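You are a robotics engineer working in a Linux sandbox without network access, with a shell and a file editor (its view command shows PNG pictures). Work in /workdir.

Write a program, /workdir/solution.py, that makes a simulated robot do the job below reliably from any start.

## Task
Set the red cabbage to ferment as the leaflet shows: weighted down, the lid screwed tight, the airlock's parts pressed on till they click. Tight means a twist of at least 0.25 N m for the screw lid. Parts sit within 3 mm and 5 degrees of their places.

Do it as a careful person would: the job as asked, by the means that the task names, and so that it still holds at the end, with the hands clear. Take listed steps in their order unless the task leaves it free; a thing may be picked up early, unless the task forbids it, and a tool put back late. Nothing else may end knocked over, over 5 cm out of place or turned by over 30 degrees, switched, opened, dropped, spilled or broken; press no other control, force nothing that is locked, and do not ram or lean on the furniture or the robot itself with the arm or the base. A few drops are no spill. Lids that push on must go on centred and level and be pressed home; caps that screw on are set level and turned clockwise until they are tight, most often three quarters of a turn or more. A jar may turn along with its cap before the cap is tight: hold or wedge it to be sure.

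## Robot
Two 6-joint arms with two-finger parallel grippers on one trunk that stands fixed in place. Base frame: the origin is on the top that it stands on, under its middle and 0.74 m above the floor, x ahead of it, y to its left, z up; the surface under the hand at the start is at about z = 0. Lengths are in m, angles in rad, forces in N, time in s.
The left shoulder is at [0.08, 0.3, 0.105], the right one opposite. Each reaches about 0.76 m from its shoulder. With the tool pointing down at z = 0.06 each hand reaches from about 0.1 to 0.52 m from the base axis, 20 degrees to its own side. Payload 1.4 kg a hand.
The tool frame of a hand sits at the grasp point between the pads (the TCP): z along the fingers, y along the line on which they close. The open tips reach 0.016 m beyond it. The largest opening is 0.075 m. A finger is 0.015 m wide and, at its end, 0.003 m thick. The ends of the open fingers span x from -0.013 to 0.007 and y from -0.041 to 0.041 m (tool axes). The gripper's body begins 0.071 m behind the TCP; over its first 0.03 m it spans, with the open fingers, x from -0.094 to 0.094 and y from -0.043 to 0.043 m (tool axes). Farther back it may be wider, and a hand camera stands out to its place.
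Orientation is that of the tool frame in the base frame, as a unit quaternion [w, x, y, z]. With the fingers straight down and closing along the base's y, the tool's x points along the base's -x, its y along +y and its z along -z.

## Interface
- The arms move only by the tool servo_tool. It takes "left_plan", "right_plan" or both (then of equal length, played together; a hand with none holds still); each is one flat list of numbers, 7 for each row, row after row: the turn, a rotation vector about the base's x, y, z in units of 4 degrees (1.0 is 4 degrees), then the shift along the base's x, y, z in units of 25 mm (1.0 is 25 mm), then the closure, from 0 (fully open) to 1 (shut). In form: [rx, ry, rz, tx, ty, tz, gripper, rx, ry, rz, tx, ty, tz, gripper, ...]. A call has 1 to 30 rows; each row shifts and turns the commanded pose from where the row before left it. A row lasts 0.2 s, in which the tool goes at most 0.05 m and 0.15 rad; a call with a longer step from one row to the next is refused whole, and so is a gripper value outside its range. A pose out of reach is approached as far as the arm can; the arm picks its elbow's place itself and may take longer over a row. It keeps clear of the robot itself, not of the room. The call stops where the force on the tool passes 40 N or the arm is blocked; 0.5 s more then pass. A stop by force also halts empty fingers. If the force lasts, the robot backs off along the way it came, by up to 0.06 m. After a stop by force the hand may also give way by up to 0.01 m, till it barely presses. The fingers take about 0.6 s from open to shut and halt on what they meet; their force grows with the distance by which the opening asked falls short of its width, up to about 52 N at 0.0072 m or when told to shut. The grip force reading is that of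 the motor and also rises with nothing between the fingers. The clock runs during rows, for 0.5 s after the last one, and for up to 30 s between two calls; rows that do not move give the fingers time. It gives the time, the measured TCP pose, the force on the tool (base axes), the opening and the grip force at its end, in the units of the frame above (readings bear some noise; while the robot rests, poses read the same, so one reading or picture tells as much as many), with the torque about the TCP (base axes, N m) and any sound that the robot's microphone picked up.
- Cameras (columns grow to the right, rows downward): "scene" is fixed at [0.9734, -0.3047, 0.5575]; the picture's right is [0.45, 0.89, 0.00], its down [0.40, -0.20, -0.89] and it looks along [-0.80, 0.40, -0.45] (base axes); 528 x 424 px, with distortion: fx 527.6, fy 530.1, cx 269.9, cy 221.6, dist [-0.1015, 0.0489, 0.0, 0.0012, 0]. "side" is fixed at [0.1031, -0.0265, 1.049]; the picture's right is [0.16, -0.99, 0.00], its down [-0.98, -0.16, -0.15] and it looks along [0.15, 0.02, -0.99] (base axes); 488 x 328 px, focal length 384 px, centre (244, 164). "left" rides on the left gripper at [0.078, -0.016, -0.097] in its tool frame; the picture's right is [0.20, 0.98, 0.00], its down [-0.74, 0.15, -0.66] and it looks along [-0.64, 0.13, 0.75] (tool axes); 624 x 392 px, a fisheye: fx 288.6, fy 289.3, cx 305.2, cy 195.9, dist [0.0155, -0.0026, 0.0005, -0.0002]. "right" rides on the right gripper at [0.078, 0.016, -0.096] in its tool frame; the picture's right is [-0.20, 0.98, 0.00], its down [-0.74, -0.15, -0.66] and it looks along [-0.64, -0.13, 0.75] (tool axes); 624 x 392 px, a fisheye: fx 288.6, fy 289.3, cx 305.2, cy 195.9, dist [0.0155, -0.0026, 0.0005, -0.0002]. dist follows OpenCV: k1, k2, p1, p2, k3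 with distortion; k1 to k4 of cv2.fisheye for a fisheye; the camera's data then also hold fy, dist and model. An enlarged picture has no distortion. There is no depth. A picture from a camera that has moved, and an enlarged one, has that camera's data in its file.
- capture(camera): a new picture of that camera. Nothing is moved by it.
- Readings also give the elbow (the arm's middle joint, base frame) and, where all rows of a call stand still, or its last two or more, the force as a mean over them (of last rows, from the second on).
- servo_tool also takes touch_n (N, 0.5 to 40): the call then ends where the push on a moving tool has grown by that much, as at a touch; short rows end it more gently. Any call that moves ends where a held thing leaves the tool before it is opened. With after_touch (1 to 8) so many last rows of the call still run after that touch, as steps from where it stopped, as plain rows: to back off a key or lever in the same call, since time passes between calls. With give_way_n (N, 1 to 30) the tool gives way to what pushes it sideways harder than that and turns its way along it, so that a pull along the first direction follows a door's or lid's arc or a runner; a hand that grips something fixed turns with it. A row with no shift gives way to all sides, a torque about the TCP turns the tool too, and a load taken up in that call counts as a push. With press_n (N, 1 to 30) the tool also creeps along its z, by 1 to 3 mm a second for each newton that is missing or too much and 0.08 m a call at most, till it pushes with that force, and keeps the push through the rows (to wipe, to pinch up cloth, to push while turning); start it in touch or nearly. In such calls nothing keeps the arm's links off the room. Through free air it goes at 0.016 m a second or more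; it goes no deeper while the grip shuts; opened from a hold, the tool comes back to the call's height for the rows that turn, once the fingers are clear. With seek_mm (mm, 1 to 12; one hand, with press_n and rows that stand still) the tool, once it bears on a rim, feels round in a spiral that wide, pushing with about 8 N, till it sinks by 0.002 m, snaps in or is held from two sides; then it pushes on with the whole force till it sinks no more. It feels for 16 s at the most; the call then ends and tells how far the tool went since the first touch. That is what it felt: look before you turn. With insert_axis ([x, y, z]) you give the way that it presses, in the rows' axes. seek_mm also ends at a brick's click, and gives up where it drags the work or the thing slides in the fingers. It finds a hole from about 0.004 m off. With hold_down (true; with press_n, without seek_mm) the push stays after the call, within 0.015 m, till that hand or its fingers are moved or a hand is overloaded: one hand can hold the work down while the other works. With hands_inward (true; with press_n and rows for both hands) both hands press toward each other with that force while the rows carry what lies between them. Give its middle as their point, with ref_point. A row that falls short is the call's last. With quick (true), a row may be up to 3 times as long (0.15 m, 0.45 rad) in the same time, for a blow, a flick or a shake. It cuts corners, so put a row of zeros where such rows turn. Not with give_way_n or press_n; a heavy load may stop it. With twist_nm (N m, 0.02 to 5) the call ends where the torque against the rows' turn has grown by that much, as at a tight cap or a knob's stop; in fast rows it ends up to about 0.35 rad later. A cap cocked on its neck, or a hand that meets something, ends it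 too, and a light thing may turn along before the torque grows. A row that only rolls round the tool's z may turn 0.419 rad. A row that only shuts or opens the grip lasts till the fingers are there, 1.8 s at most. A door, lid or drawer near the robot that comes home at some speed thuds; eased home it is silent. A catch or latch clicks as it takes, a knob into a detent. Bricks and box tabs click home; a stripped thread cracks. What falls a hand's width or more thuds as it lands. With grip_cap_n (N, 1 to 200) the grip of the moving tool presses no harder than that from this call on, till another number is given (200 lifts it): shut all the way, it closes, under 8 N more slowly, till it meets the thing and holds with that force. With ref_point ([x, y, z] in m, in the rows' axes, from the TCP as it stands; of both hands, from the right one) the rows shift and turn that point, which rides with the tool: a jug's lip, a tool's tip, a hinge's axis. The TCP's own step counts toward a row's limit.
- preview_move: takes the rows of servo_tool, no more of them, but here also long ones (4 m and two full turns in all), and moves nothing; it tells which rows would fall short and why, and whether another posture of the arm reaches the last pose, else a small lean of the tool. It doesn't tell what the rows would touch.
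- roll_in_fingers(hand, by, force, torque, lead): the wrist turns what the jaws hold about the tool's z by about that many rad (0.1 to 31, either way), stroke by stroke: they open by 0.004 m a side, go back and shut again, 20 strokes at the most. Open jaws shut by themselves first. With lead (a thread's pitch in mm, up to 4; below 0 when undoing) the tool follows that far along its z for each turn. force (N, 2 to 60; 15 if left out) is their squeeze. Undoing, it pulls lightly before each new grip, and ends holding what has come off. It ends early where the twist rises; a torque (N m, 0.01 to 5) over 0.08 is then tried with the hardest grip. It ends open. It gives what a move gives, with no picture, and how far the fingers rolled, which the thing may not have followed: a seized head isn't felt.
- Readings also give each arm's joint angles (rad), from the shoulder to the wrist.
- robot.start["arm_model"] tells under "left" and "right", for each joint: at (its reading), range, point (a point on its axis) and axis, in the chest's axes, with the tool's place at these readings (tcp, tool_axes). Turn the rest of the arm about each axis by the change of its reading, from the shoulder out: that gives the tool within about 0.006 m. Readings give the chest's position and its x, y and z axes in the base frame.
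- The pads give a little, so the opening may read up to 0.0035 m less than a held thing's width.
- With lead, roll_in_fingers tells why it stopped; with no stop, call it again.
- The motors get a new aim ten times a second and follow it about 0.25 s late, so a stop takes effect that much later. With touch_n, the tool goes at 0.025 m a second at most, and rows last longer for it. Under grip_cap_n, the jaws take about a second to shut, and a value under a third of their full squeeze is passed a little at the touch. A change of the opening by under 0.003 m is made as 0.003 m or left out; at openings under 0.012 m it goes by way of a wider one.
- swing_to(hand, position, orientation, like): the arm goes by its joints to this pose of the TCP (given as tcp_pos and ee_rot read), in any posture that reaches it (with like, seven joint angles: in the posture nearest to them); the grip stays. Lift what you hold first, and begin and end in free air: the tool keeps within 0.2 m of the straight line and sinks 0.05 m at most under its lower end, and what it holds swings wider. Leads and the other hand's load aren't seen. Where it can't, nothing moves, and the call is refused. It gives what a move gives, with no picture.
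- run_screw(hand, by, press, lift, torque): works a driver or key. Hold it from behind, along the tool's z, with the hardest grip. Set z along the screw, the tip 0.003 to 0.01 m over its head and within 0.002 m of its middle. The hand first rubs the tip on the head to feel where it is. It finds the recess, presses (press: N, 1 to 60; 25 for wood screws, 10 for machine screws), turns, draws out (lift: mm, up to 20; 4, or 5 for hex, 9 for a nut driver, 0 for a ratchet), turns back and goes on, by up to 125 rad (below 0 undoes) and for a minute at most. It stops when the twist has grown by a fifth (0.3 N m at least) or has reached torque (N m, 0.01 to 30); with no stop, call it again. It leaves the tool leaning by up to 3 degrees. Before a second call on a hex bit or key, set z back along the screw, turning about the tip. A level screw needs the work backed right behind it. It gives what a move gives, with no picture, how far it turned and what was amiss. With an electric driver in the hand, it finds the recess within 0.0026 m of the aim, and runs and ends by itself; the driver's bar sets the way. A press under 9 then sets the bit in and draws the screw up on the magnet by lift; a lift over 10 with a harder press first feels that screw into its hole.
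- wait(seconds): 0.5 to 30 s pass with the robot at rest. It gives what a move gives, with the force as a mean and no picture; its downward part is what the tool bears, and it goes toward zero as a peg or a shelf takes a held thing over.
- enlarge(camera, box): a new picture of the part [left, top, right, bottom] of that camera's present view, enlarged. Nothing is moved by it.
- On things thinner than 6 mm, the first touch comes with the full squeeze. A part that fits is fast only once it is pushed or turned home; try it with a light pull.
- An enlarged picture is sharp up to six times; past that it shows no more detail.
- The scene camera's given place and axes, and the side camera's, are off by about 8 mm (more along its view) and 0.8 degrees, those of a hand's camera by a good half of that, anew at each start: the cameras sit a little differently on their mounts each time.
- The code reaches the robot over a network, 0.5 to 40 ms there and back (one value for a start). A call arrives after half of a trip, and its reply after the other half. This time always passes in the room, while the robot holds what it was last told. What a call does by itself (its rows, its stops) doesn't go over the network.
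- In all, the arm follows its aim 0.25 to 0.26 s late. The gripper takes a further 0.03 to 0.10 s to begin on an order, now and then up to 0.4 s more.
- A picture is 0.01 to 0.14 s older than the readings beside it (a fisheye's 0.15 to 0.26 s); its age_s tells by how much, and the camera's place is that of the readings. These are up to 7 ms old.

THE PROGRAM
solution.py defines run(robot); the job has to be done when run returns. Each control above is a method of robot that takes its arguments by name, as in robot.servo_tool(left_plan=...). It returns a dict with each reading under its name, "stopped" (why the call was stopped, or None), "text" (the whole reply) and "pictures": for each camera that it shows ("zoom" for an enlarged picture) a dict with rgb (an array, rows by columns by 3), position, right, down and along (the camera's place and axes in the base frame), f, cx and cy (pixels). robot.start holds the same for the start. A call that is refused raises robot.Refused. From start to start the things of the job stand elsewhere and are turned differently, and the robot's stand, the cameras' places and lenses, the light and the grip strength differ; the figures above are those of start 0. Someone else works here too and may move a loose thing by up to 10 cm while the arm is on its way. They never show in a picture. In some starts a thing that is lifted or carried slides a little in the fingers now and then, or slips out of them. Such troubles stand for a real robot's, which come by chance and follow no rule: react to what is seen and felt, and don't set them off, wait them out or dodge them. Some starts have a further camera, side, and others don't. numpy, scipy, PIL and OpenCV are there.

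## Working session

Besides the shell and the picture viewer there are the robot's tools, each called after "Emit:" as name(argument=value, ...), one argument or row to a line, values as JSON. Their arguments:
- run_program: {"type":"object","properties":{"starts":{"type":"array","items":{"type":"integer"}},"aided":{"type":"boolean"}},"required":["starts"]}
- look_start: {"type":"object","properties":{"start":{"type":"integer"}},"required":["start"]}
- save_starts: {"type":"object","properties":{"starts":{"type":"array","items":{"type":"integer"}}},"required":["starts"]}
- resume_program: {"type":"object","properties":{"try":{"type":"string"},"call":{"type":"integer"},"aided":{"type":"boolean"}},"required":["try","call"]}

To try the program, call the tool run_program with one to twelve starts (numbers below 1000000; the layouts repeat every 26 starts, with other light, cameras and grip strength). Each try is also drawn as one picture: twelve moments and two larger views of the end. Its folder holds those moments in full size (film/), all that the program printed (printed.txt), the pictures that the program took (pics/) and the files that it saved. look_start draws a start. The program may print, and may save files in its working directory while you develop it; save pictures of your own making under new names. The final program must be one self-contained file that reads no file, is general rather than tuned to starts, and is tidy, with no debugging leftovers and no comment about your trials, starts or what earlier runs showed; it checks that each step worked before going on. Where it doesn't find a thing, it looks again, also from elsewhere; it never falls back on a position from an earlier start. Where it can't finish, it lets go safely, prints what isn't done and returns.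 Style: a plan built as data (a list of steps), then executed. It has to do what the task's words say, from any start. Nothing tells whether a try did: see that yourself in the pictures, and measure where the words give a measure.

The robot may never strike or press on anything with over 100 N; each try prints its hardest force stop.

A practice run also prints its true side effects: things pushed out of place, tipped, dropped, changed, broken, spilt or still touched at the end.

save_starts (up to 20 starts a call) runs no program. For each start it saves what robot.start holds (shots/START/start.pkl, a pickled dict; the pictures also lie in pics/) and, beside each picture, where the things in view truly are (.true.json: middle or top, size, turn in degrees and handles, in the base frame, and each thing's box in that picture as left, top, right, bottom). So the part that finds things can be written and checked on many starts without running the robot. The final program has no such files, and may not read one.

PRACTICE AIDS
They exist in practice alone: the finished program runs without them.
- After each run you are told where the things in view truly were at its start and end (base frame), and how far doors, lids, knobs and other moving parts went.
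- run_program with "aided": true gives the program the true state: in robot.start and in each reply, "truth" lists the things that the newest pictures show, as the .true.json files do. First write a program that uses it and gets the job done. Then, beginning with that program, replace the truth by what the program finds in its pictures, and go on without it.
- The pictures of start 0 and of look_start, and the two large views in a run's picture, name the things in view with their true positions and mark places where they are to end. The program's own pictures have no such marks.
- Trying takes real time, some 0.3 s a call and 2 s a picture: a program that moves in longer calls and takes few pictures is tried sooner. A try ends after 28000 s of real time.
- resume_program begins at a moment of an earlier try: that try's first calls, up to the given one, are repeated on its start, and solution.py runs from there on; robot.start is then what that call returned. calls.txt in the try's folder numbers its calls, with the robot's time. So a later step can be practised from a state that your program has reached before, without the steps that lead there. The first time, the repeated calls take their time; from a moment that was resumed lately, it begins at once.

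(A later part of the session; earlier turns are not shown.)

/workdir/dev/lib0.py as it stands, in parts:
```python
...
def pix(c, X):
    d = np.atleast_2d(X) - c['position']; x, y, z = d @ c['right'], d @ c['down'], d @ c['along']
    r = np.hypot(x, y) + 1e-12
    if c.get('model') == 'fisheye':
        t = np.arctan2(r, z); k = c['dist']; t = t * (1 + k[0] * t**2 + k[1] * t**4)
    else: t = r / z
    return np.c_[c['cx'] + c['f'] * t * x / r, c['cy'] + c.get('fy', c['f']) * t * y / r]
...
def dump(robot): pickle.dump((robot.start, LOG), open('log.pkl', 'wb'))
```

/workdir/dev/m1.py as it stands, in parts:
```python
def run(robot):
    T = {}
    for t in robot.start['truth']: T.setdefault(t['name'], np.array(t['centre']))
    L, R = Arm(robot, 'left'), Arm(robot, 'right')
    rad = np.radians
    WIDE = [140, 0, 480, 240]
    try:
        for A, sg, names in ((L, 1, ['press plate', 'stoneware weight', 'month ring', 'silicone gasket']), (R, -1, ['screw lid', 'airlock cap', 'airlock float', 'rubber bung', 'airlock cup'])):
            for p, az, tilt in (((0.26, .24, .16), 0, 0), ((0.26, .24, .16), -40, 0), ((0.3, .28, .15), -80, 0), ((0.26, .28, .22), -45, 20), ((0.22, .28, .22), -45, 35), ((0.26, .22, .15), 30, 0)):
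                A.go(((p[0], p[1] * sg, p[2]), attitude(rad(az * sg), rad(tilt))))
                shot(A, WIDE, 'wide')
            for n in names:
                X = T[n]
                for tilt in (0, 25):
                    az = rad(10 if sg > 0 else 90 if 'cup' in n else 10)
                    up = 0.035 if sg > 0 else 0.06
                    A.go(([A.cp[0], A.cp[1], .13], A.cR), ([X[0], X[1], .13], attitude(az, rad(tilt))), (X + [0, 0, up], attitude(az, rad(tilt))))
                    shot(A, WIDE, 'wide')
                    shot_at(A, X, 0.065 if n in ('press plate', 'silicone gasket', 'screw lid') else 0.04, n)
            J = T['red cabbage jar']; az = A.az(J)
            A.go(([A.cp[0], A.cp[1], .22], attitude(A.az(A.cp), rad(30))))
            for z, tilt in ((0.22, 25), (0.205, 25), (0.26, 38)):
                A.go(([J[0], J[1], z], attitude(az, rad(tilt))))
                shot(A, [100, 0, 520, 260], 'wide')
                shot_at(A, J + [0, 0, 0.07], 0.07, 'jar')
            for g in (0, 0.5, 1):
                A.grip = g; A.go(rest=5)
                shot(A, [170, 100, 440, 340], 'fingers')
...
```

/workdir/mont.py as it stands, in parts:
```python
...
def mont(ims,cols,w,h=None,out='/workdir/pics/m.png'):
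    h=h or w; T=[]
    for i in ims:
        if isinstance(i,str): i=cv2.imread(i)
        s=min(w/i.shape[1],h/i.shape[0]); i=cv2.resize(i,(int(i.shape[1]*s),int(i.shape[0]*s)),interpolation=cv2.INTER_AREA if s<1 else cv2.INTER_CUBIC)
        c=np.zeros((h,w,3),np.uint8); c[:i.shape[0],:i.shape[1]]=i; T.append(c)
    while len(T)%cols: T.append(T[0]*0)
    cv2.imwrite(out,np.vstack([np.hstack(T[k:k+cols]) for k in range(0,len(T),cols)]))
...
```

View /workdir/pics/m.png

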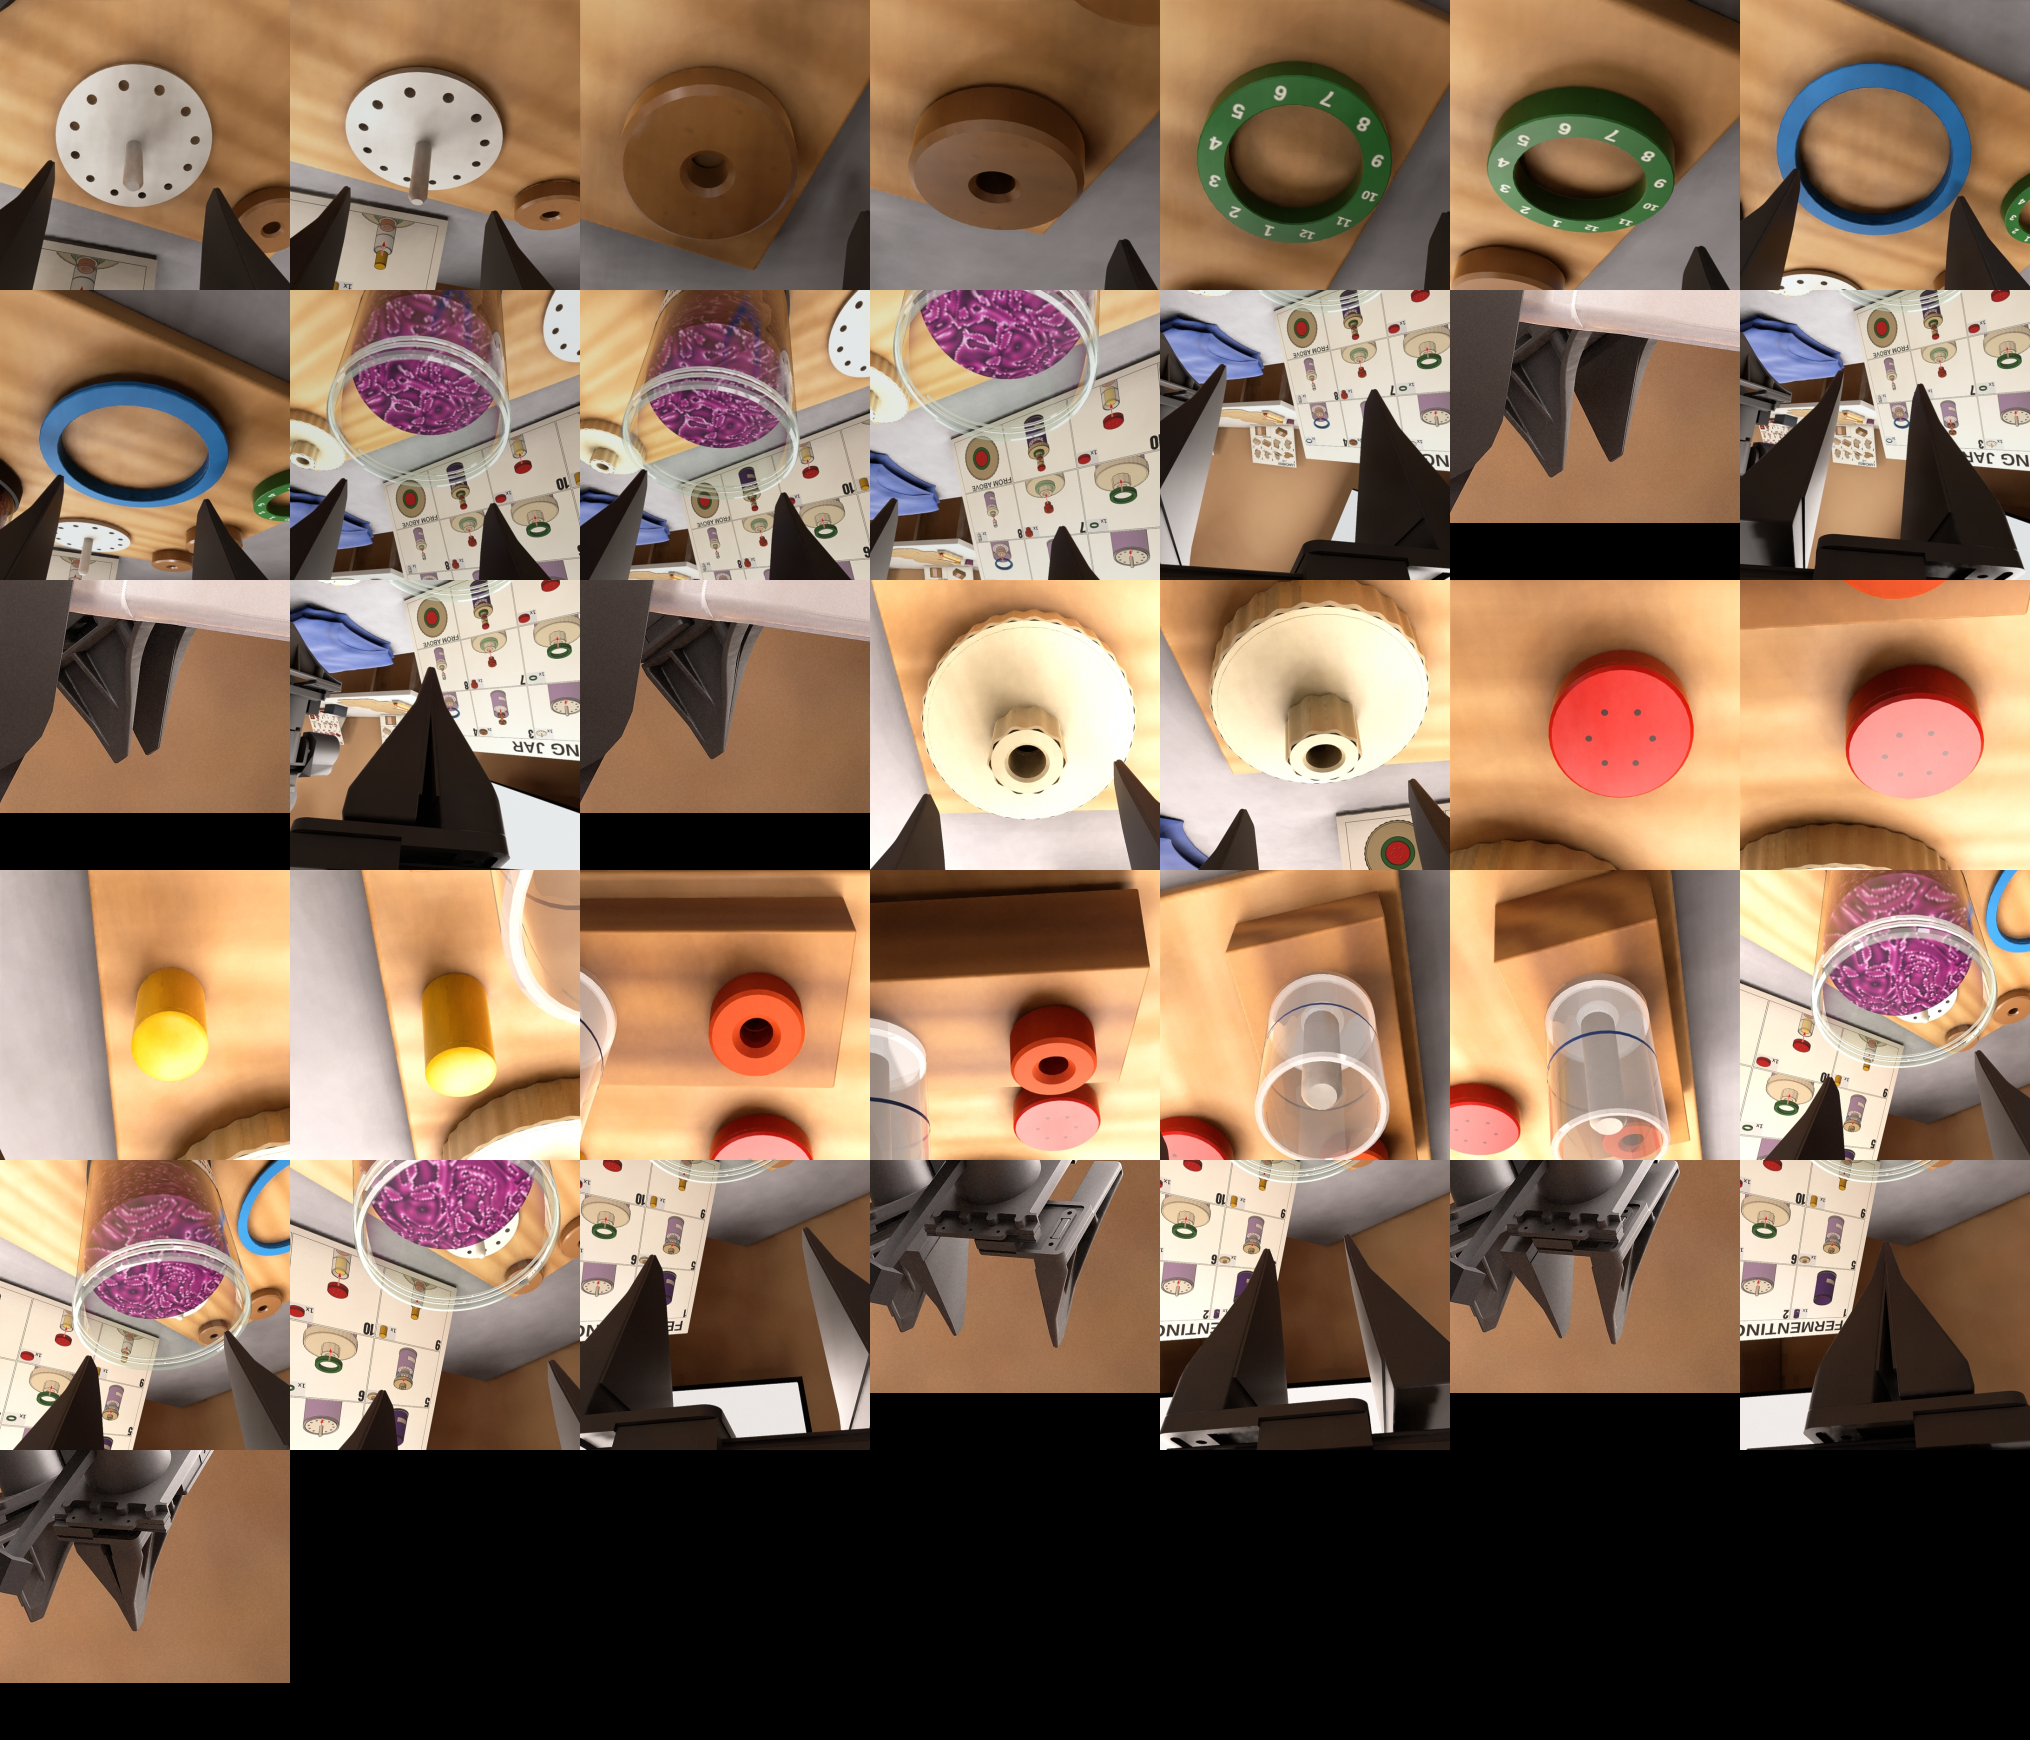

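```bash
cd /workdir; cat > dev/v1.py <<'E'
import sys; sys.path[:0]=['/workdir','/workdir/dev']
from lib0 import *; from mont import *
S,L=pickle.load(open('runs/007_start13/log.pkl','rb'))
out=[]
for i in (72,73,75,78,79,81):
    l=L[i]; im=l['rgb'][:,:,::-1].copy()
    v=l['R'].T@(l['position']-l['p']); print(i,v.round(2),l['f'])
    side=abs(v[1])>abs(v[0]); st=0.02 if l['f']<1500 else 0.01
    for a in np.arange(-0.12,0.121,st):
        for z in np.arange(-0.24,0.021,st):
            X=[a,0.0375*np.sign(v[1]),z] if side else [0.007,a,z]
            u=pix(l,l['p']+l['R']@X)[0]
            cv2.circle(im,tuple(int(k) for k in u),1 if abs(a)+abs(z)>1e-6 else 4,(0,255,0) if abs(a)>1e-6 and abs(z)>1e-6 else (0,0,255),-1)
    out.append((255*(im/255.)**0.7).astype(np.uint8))
mont(out,3,660,530)
E
python3 dev/v1.py
```

```text
72 [-0.28 -0.54 -0.25] 766.1
73 [-0.28 -0.54 -0.25] 2291.5
75 [ 0.17 -0.58 -0.25] 768.8
78 [ 0.53 -0.29 -0.25] 766.3
79 [ 0.53 -0.29 -0.25] 2291.5
81 [ 0.59  0.12 -0.25] 766.3
```

View /workdir/pics/m.png

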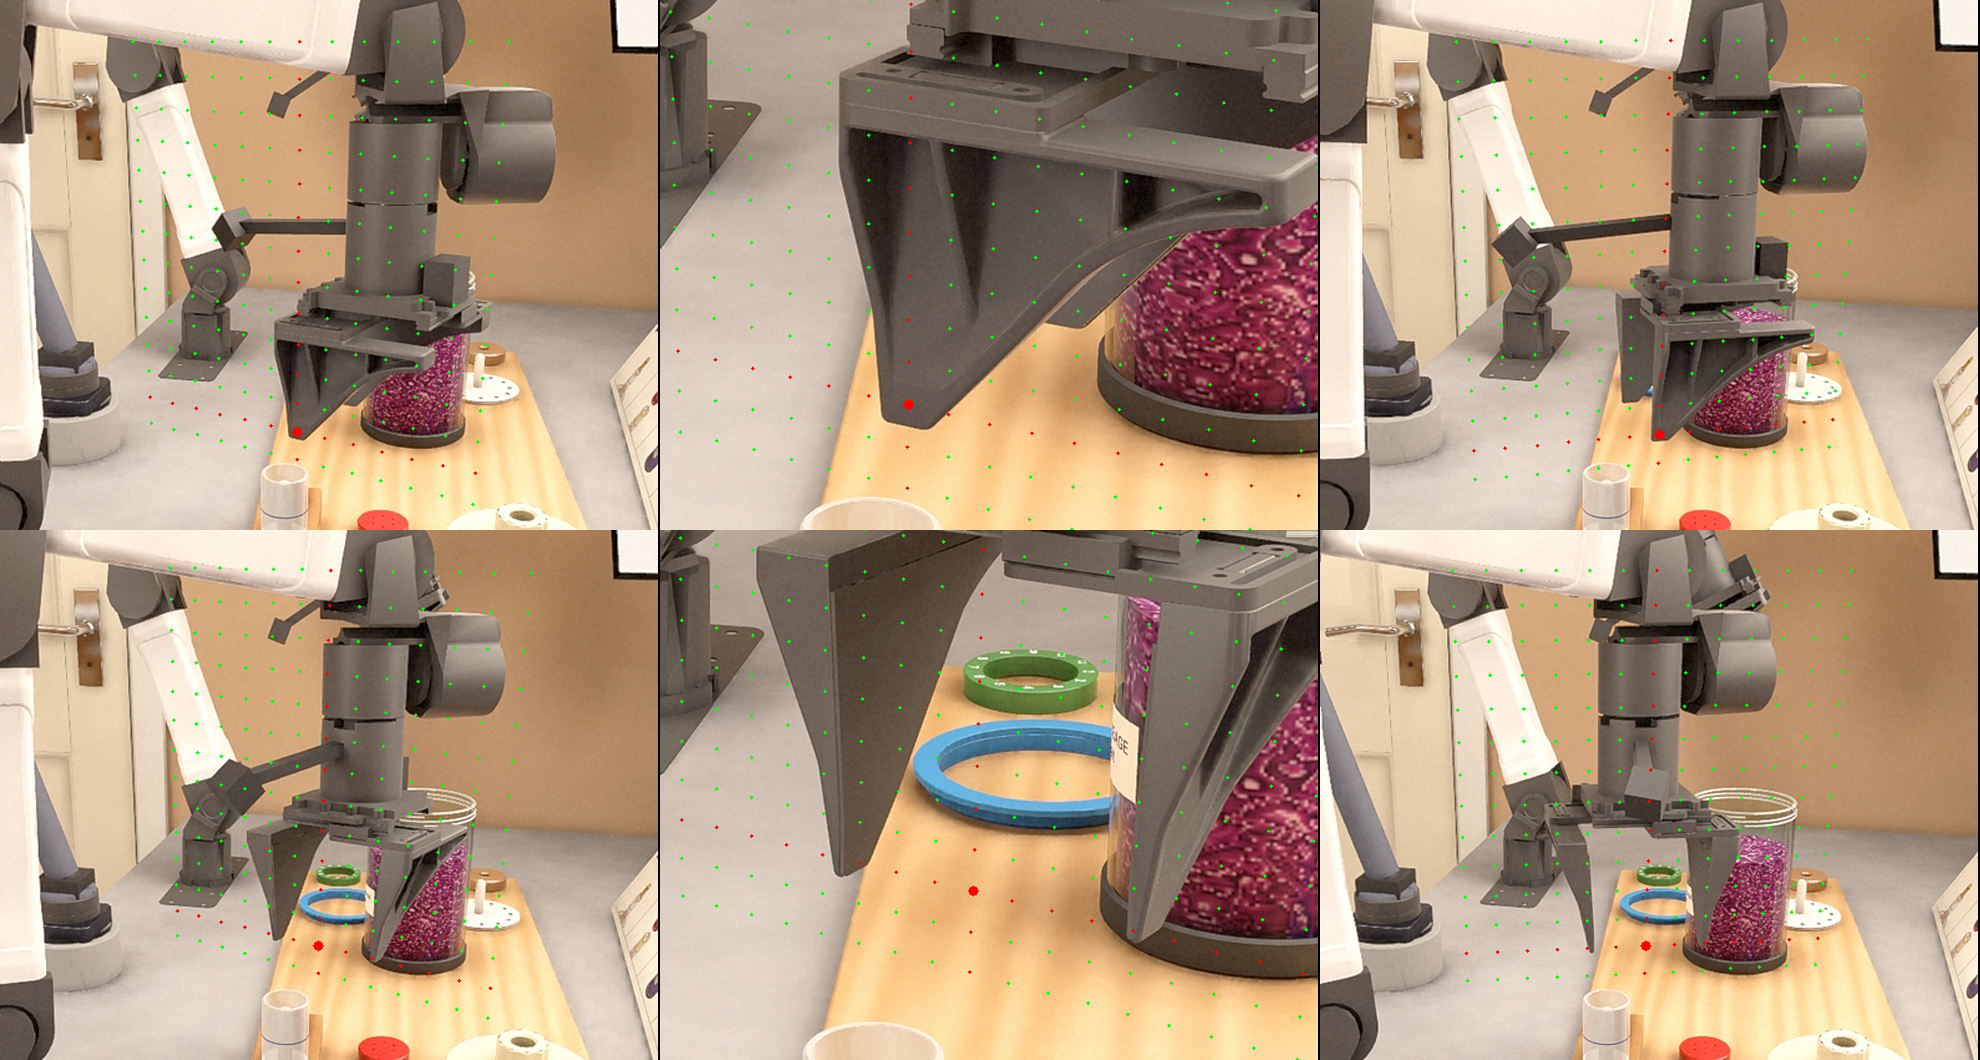

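```bash
cd /workdir; cat > dev/vis0.py <<'E'
import numpy as np, cv2
from scipy.spatial.transform import Rotation
UP = np.array([0., 0., 1.])
def rot(v): return cv2.Rodrigues(np.asarray(v, float))[0]
def rotvec(R): return Rotation.from_matrix(R).as_rotvec()
def unit(v): return v / (np.linalg.norm(v, axis=-1, keepdims=True) + 1e-12)
PROF = dict(
 plate=[(0,0),(44.5,0),(44.5,4),(4.5,4),(4.5,40),(3,43),(0,43)],
 weight=[(5.5,0),(26,0),(26,13),(24,15),(7.5,15),(5.5,13),(5.5,0)],
 gasket=[(39.5,0),(45,0),(45,7),(49.5,7),(49.5,10),(39.5,10),(39.5,0)],
 ring=[(19,0),(28,0),(28,10),(19,10),(19,0)],
 lid=[(0,0),(55,0),(55,20),(16.5,20),(16.5,44),(11,44),(9,42),(9,20)],
 bung=[(0,14),(13,14),(13,25),(12,26),(7,26),(4.5,23.5),(4.5,14)],
 cup=[(0,21),(17,21),(17,73),(15.5,73),(15.5,24),(5,24),(5,60),(0,60)],
 float=[(0,0),(10.5,0),(10.5,28),(0,31)],
 cap=[(0,0),(20.5,0),(20.5,11),(19.5,12),(0,12)],
 jar=[(0,0),(52,0),(52,12),(45.5,12),(45.5,116),(0,116)],
)
class Body:
    def __init__(s, name, p, R=None, prof=None):
        s.name, s.p, s.R = name, np.array(p, float), np.eye(3) if R is None else R
        s.prof = np.array(PROF[name], float) / 1000 if prof is None else prof
    def moved(s, d, pivot):
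        Q = rot(d[3:]); return Body(s.name, pivot + d[:3] + Q @ (s.p - pivot), Q @ s.R, s.prof)
    def hides(s, X, eye, slack=0.0006):
        o = (X - s.p) @ s.R; d = (eye - X) @ s.R; far = np.linalg.norm(d, axis=1); d /= far[:, None]
        hid = np.zeros(len(X), bool)
        for (r0, z0), (r1, z1) in zip(s.prof[:-1], s.prof[1:]):
            if s.name == 'cup' and max(r0, r1) > 0.008: continue
            if abs(z1 - z0) < 1e-5:
                t = (z0 - o[:, 2]) / (d[:, 2] + 1e-12); r = np.hypot(*(o[:, :2] + t[:, None] * d[:, :2]).T)
                hid |= (t > slack) & (t < far) & ((r - r0) * (r - r1) < 0); continue
            k = (r1 - r0) / (z1 - z0); a = r0 + k * (o[:, 2] - z0); b = k * d[:, 2]
            A = d[:, 0]**2 + d[:, 1]**2 - b * b + 1e-12; B = o[:, 0] * d[:, 0] + o[:, 1] * d[:, 1] - a * b
            D = B * B - A * (o[:, 0]**2 + o[:, 1]**2 - a * a)
            for sg in (-1, 1):
                t = (-B + sg * np.sqrt(np.abs(D))) / A; z = o[:, 2] + t * d[:, 2]
                hid |= (D > 0) & (t > slack) & (t < far) & ((z - z0) * (z - z1) < 0)
        return hid
    def samples(s, eye, step):
        e = (eye - s.p) @ s.R; out = []; P = s.prof
        for i, (r, z) in enumerate(P):
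            if r > 0 and not (i and np.allclose(P[i], P[0])):
                n = max(int(2 * np.pi * r / step), 10); ph = np.arange(n) * 2 * np.pi / n
                out.append(np.c_[np.full(n, float(i)), ph])
            if i + 1 < len(P) and abs(P[i + 1, 1] - z) > 1e-5:
                k = (P[i + 1, 0] - r) / (P[i + 1, 1] - z); c = (r + k * (e[2] - z)) / np.hypot(e[0], e[1])
                n = int(np.linalg.norm(P[i + 1] - P[i]) * np.hypot(e[0], e[1]) / np.linalg.norm(e) / step)
                if abs(c) < 1 and n:
                    for sg in (-1, 1): out.append(np.c_[i + (np.arange(n) + .5) / n, np.full(n, np.arctan2(e[1], e[0]) + sg * np.arccos(c))])
        return np.vstack(out)
    def points(s, S):
        k = np.arange(len(s.prof)); r = np.interp(S[:, 0], k, s.prof[:, 0]); z = np.interp(S[:, 0], k, s.prof[:, 1])
        return s.p + np.c_[r * np.cos(S[:, 1]), r * np.sin(S[:, 1]), z] @ s.R.T
    def edges(s, eye, step):
        S = s.samples(eye, step); ring = S[:, 0] % 1 == 0
        X = s.points(S); return X, unit(s.points(S + 1e-4 * np.c_[~ring, ring]) - X), S
class View:
    def __init__(s, pic):
        s.rgb = pic['rgb']; s.f = pic['f']; s.c = np.array([pic['cx'], pic['cy']]) - 0.5
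        s.p = np.array(pic['position']); s.R = Rotation.from_matrix(np.c_[pic['right'], pic['down'], pic['along']]).as_matrix()
        s.img = cv2.GaussianBlur(np.log(s.rgb.astype(np.float32) + 40), (0, 0), 0.9)
        s.free = np.ones(s.rgb.shape[:2], np.uint8); s._maps = {}
        if pic.get('cam') in ('left', 'right'):
            for sg in (-1, 1):
                w = pic['width'] / 2
                F = np.array([[x, sg * (w + y), z] for xs, ys, z in (((-.009, .009), (-.003, .006), .012), ((-.03, .011), (-.003, .012), -.02), ((-.09, .013), (-.003, .027), -.07)) for x in xs for y in ys])
                cv2.fillConvexPoly(s.free, cv2.convexHull(s.project(pic['p'] + F @ pic['R'].T).astype(np.int32)), 0)
    def project(s, X):
        Y = (X - s.p) @ s.R; return s.c + s.f * Y[..., :2] / np.maximum(Y[..., 2:], 1e-3)
    def jac(s, X, pivot):
        Y = (X - s.p) @ s.R; A = s.f / Y[:, 2, None, None] * (s.R.T[None, :2] - (Y[:, :2] / Y[:, 2:])[:, :, None] * s.R[:, 2])
        return np.concatenate([A, np.cross((X - pivot)[:, None], A)], 2)
    def inside(s, u, m=4):
        h, w = s.free.shape; ok = (u[:, 0] > m) & (u[:, 1] > m) & (u[:, 0] < w - 1 - m) & (u[:, 1] < h - 1 - m)
        ok[ok] = s.free[u[ok, 1].astype(int), u[ok, 0].astype(int)] > 0; return ok
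    def outline(s, bodies, others=(), px=5):
        out = []
        for i, b in enumerate(bodies):
            X, T, S = b.edges(s.p, px * np.linalg.norm(b.p + b.R[:, 2] * b.prof[:, 1].max() - s.p) / s.f); out.append(np.c_[X, T, S, np.full(len(X), i)])
        O = np.vstack(out); O = O[s.inside(s.project(O[:, :3]))]
        for b in [*bodies, *others]: O = O[~b.hides(O[:, :3], s.p)]
        X = O[:, :3]; u = s.project(X); t = unit(s.project(X + 1e-4 * O[:, 3:6]) - u)
        return X, u, np.c_[-t[:, 1], t[:, 0]], O[:, 6:]
    def peaks(s, u, n, reach):
        k = np.arange(-reach - 2, reach + 3); t = n[:, ::-1] * [1, -1]; prof = 0
        for o in (-2, 0, 2):
            m = (u[:, None] + o * t[:, None] + k[None, :, None] * n[:, None]).astype(np.float32)
            prof = prof + cv2.remap(s.img, m, None, cv2.INTER_LINEAR, borderMode=cv2.BORDER_REPLICATE) / 3
        g = np.linalg.norm(prof[:, 2:] - prof[:, :-2], axis=2) / 2; a, b, c = g[:, :-2], g[:, 1:-1], g[:, 2:]
        top = (b > a) & (b >= c)
        return k[2:-2] + np.where(top, 0.5 * (a - c) / np.minimum(a - 2 * b + c, -1e-9), 0), top * b * b / (b * b + 0.02**2)
    def maps(s, tol):
        if 0 not in s._maps:
            gx = cv2.Sobel(s.img, cv2.CV_32F, 1, 0) / 8; gy = cv2.Sobel(s.img, cv2.CV_32F, 0, 1) / 8
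            xx, yy, xy = (gx * gx).sum(2), (gy * gy).sum(2), (gx * gy).sum(2)
            g = np.sqrt(np.hypot(xx - yy, 2 * xy)); a = 0.5 * np.arctan2(2 * xy, xx - yy)
            Y, X = np.indices(g.shape, dtype=np.float32); top = np.ones(g.shape, bool)
            for sg in (-1, 1): top &= g >= cv2.remap(g, X + sg * np.cos(a), Y + sg * np.sin(a), cv2.INTER_LINEAR)
            w = top * g * g / (g * g + 0.02**2)
            s._maps[0] = [(w * np.clip((np.cos(2 * (a - i * np.pi / 12)) - 0.75) * 6, 0, 1)).astype(np.float32) for i in range(12)]
        if tol not in s._maps:
            K = np.ones((2 * tol + 1,) * 2, np.uint8)
            s._maps[tol] = np.array([cv2.blur(cv2.dilate(m, K), (2 * tol - 1,) * 2) for m in s._maps[0]])
        return s._maps[tol]
    def refine(s, bodies, pivot, cov, others=(), d=None, scales=(5, 3, 2, 1.2, 0.8)):
        d = np.zeros(6) if d is None else d.copy(); P = np.linalg.inv(cov)
        for sc in scales:
            X, u, n, _ = s.outline([b.moved(d, pivot) for b in bodies], others)
            if len(X) < 15: return d, 0., P
            off, w = s.peaks(u, n, int(3 * sc + 2)); J = np.einsum('ni,nij->nj', n, s.jac(X, pivot + d[:3])); e = np.zeros(6)
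            for _ in range(8):
                r = off - (J @ e)[:, None]; k = w * np.exp(-0.5 * (r / sc)**2); tot = k.sum(1)
                y = (k * off).sum(1) / (tot + 1e-9); W = tot / (tot + 0.25) / sc**2 * 0.3
                H = J.T @ (J * W[:, None]); e = np.linalg.solve(H + P, J.T @ (W * y) - P @ d)
            d += e
        return d, (w * np.exp(-0.5 * (r / 1.2)**2)).max(1).mean(), H
    def fit(s, bodies, pivot, cov, others=(), tol=4, tries=4):
        X, u, n, _ = s.outline(bodies, others)
        if len(X) < 15: return np.zeros(6), 0., None
        k = slice(None, None, len(X) // 250 + 1); X, u, n = X[k], u[k], n[k]
        M = s.maps(tol); ch = np.round(np.arctan2(n[:, 1], n[:, 0]) * 12 / np.pi).astype(int) % 12
        L = np.linalg.cholesky(cov); A = (s.jac(X, pivot) @ L).astype(np.float32); rng = np.random.default_rng(0)
        def score(Z):
            x = np.clip(u[:, 0] + Z @ A[:, 0].T + .5, 0, M.shape[2] - 1).astype(int); y = np.clip(u[:, 1] + Z @ A[:, 1].T + .5, 0, M.shape[1] - 1).astype(int)
            return M[ch, y, x].mean(1) - 0.003 * (Z * Z).sum(1)
        B = np.einsum('ni,nij->nj', n, A); ev, V = np.linalg.eigh(B.T @ B / len(B)); px = np.sqrt(np.maximum(ev, 1e-9))
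        Z = rng.normal(size=(6000, 6)) * 1.3; Z *= np.where(px > 0.4 * px.max(), 1, 0.6); Z = Z @ V.T; sc = score(Z)
        for keep, spread in ((100, 2.5), (60, 1.5), (40, 1), (30, .6)):
            top = np.argsort(-sc)[:keep]; Z = Z[top]
            C = Z[:, None] + (rng.normal(size=(keep, 40, 6)) * np.minimum(0.5 * spread * tol / px, 0.7)) @ V.T; C[:, 0] = Z
            c = score(C.reshape(-1, 6)).reshape(keep, 40); Z, sc = C[np.arange(keep), c.argmax(1)], c.max(1)
        seeds = []
        for z in Z[np.argsort(-sc)]:
            if len(seeds) < tries and all(np.sqrt(np.mean((B @ (z - y))**2)) > 0.7 * tol for y in seeds): seeds.append(z)
        return max((s.refine(bodies, pivot, cov, others, L @ z, (3, 2, 1.2, 0.8)) for z in seeds), key=lambda r: r[1])
    def draw(s, bodies, others=(), im=None, col=(0, 255, 0), k=1):
        im = cv2.resize(s.rgb[:, :, ::-1], None, fx=k, fy=k, interpolation=cv2.INTER_CUBIC) if im is None else im
        for x, y in (s.outline(bodies, others, 7)[1] + .5) * k - .5: cv2.circle(im, (int(x * 16), int(y * 16)), 14, col, -1, cv2.LINE_AA, 4)
        return im
NAMES = {'red cabbage jar': 'jar', 'press plate': 'plate', 'stoneware weight': 'weight', 'silicone gasket': 'gasket', 'month ring': 'ring', 'airlock float': 'float', 'screw lid': 'lid', 'rubber bung': 'bung', 'airlock cup': 'cup', 'airlock cap': 'cap'}
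def true_bodies(T): return [Body(NAMES[t['name']], [*t['centre'][:2], t['foot_top_z'][0]]) for t in T if t['name'] in NAMES]
E
cat > dev/v2.py <<'E'
import sys,pickle,time; sys.path[:0]=['/workdir','/workdir/dev']
from vis0 import *; from mont import *
np.set_printoptions(precision=1,suppress=True,linewidth=200)
out=[];F=[]
for run in ('007_start13','007_start5','006_start0','006_start19'):
  S,L=pickle.load(open(f'runs/{run}/log.pkl','rb')); B=true_bodies(S['truth'])
  for i,l in enumerate(L):
    n=NAMES.get(l['tag'],l['tag'])
    if n not in PROF: continue
    v=View(l); b=[b for b in B if b.name==n][0]; piv=b.p+UP*b.prof[:,1].max(); t=time.time()
    d,sc,H=v.fit([b],piv,np.diag([.008,.008,.008,.06,.06,.001])**2,tol=6)
    print(run,i,n,d[:3]*1e3,np.degrees(d[3:5]),'%.2f %.1fs'%(sc,time.time()-t))
    F.append((run,i,n,b.moved(d,piv).p,b.moved(d,piv).R,sc))
    if run=='007_start13' and (i%4==1 and i<28 or i%4==3 and i>40): out.append(v.draw([b.moved(d,piv)]))
pickle.dump(F,open('dev/fits.pkl','wb'))
mont(out,4,500)
E
python3 dev/v2.py | head -48
```

```text
007_start13 7 plate [-3.3 -3.1  3.8] [0.2 3. ] 0.78 0.2s
007_start13 9 plate [-3.6 -3.7 -3. ] [-0.6  2.9] 0.76 0.1s
007_start13 11 weight [-3.4 -6.8  2.2] [-0.8  2.8] 0.58 0.1s
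007_start13 13 weight [-2.9 -7.8 -4.8] [-1.4  2.6] 0.66 0.1s
007_start13 15 ring [-4.4 -8.8  2.6] [-0.8  3.1] 0.54 0.1s
007_start13 17 ring [-2.6 -8.8 -6.3] [-1.3  2.3] 0.54 0.1s
007_start13 19 gasket [-5.3 -2.2  2.5] [1.1 0.5] 0.49 0.1s
007_start13 21 gasket [-3.7  0.4 -3.4] [1.  0.6] 0.50 0.1s
007_start13 23 jar [-15.    7.2  -2.4] [0.3 3.6] 0.90 0.1s
007_start13 25 jar [ -0.6   2.4 -12.3] [ 2.  10.6] 0.62 0.1s
007_start13 27 jar [ 4.2 -1.  17.9] [-1.   2.8] 0.59 0.1s
007_start13 41 lid [-2.4  0.2  6.2] [3.1 1.2] 0.57 0.1s
007_start13 43 lid [-3.9  1.2  5.4] [2.4 1. ] 0.59 0.1s
007_start13 45 cap [-5.9  4.2  7.4] [3.1 0.7] 0.94 0.1s
007_start13 47 cap [-7.2  3.   5.8] [2.4 0.5] 0.88 0.1s
007_start13 49 float [-4.1  2.7  9.2] [3.2 1.5] 0.77 0.1s
007_start13 51 float [-4.5  1.7  8.1] [ 2.2 -0.4] 0.73 0.1s
007_start13 53 bung [-6.8  3.6  6.8] [3.1 1.1] 0.72 0.1s
007_start13 55 bung [-6.5  2.9  7.6] [1.9 6.4] 0.71 0.1s
007_start13 57 cup [-0.1  0.6  8.7] [3.4 1.1] 0.43 0.1s
007_start13 59 cup [3.  1.9 5.5] [ 2.9 -0.2] 0.38 0.1s
007_start13 61 jar [-5.6 -1.9  5. ] [1.1 2.9] 0.58 0.1s
007_start13 63 jar [-5.5 -3.3 10.5] [2.6 1.4] 0.82 0.1s
007_start13 65 jar [-3.7  8.6  1.5] [-1.1 -2.6] 0.72 0.1s
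007_start5 7 plate [ 3.5 -4.5  1.9] [-0.  -1.1] 0.76 0.1s
007_start5 9 plate [ 3.5 -4.9  3.9] [-0.3 -0.9] 0.77 0.1s
007_start5 11 weight [ 3.7 -4.2  0.8] [ 0.1 -1. ] 0.62 0.1s
007_start5 13 weight [ 3.7 -3.7  2.8] [ 0.1 -0.9] 0.65 0.1s
007_start5 15 ring [ 3.4 -2.3 -0.4] [ 0.  -0.6] 0.56 0.1s
007_start5 17 ring [ 3.9 -2.   2.5] [-0.5 -0.1] 0.56 0.1s
007_start5 19 gasket [ 2.7 -5.   0.6] [-0.4 -2.8] 0.51 0.1s
007_start5 21 gasket [ 3.9 -3.9  2.6] [-0.5 -0.4] 0.60 0.1s
007_start5 23 jar [-1.6 -6.9  4.2] [-0.9 -0.4] 0.82 0.1s
007_start5 25 jar [-1.4 -6.6  4.4] [-0.9 -0.6] 0.77 0.1s
007_start5 27 jar [-0.7 -6.7  6.5] [-0.9 -0.6] 0.88 0.1s
007_start5 41 lid [ 0.6  5.2 -0.1] [1.9 0.6] 0.57 0.1s
007_start5 43 lid [1.4 5.5 2.1] [1.3 0.2] 0.57 0.1s
007_start5 45 cap [-2.7  7.6  1.1] [ 2.  -0.2] 0.94 0.1s
007_start5 47 cap [-2.4  7.8  2.7] [ 1.4 -0.4] 0.88 0.1s
007_start5 49 float [0.2 6.6 0.4] [2.  1.2] 0.77 0.1s
007_start5 51 float [0.3 5.6 5.2] [ 1.1 -1. ] 0.76 0.1s
007_start5 53 bung [-3.8  9.   1.2] [2.1 0. ] 0.72 0.1s
007_start5 55 bung [-1.8 10.1  4.1] [1.6 5.2] 0.70 0.1s
007_start5 57 cup [-3.2  6.8 -0.3] [3.3 0.6] 0.46 0.1s
007_start5 59 cup [0.2 6.4 2.6] [ 2.1 -0.8] 0.43 0.1s
007_start5 61 jar [-7.6  1.8  8.4] [1.6 2.7] 0.64 0.1s
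007_start5 63 jar [-6.3  4.8  3.7] [1.8 0.4] 0.77 0.1s
007_start5 65 jar [-1.5 11.7  2.4] [-1.7  1.7] 0.80 0.1s
```

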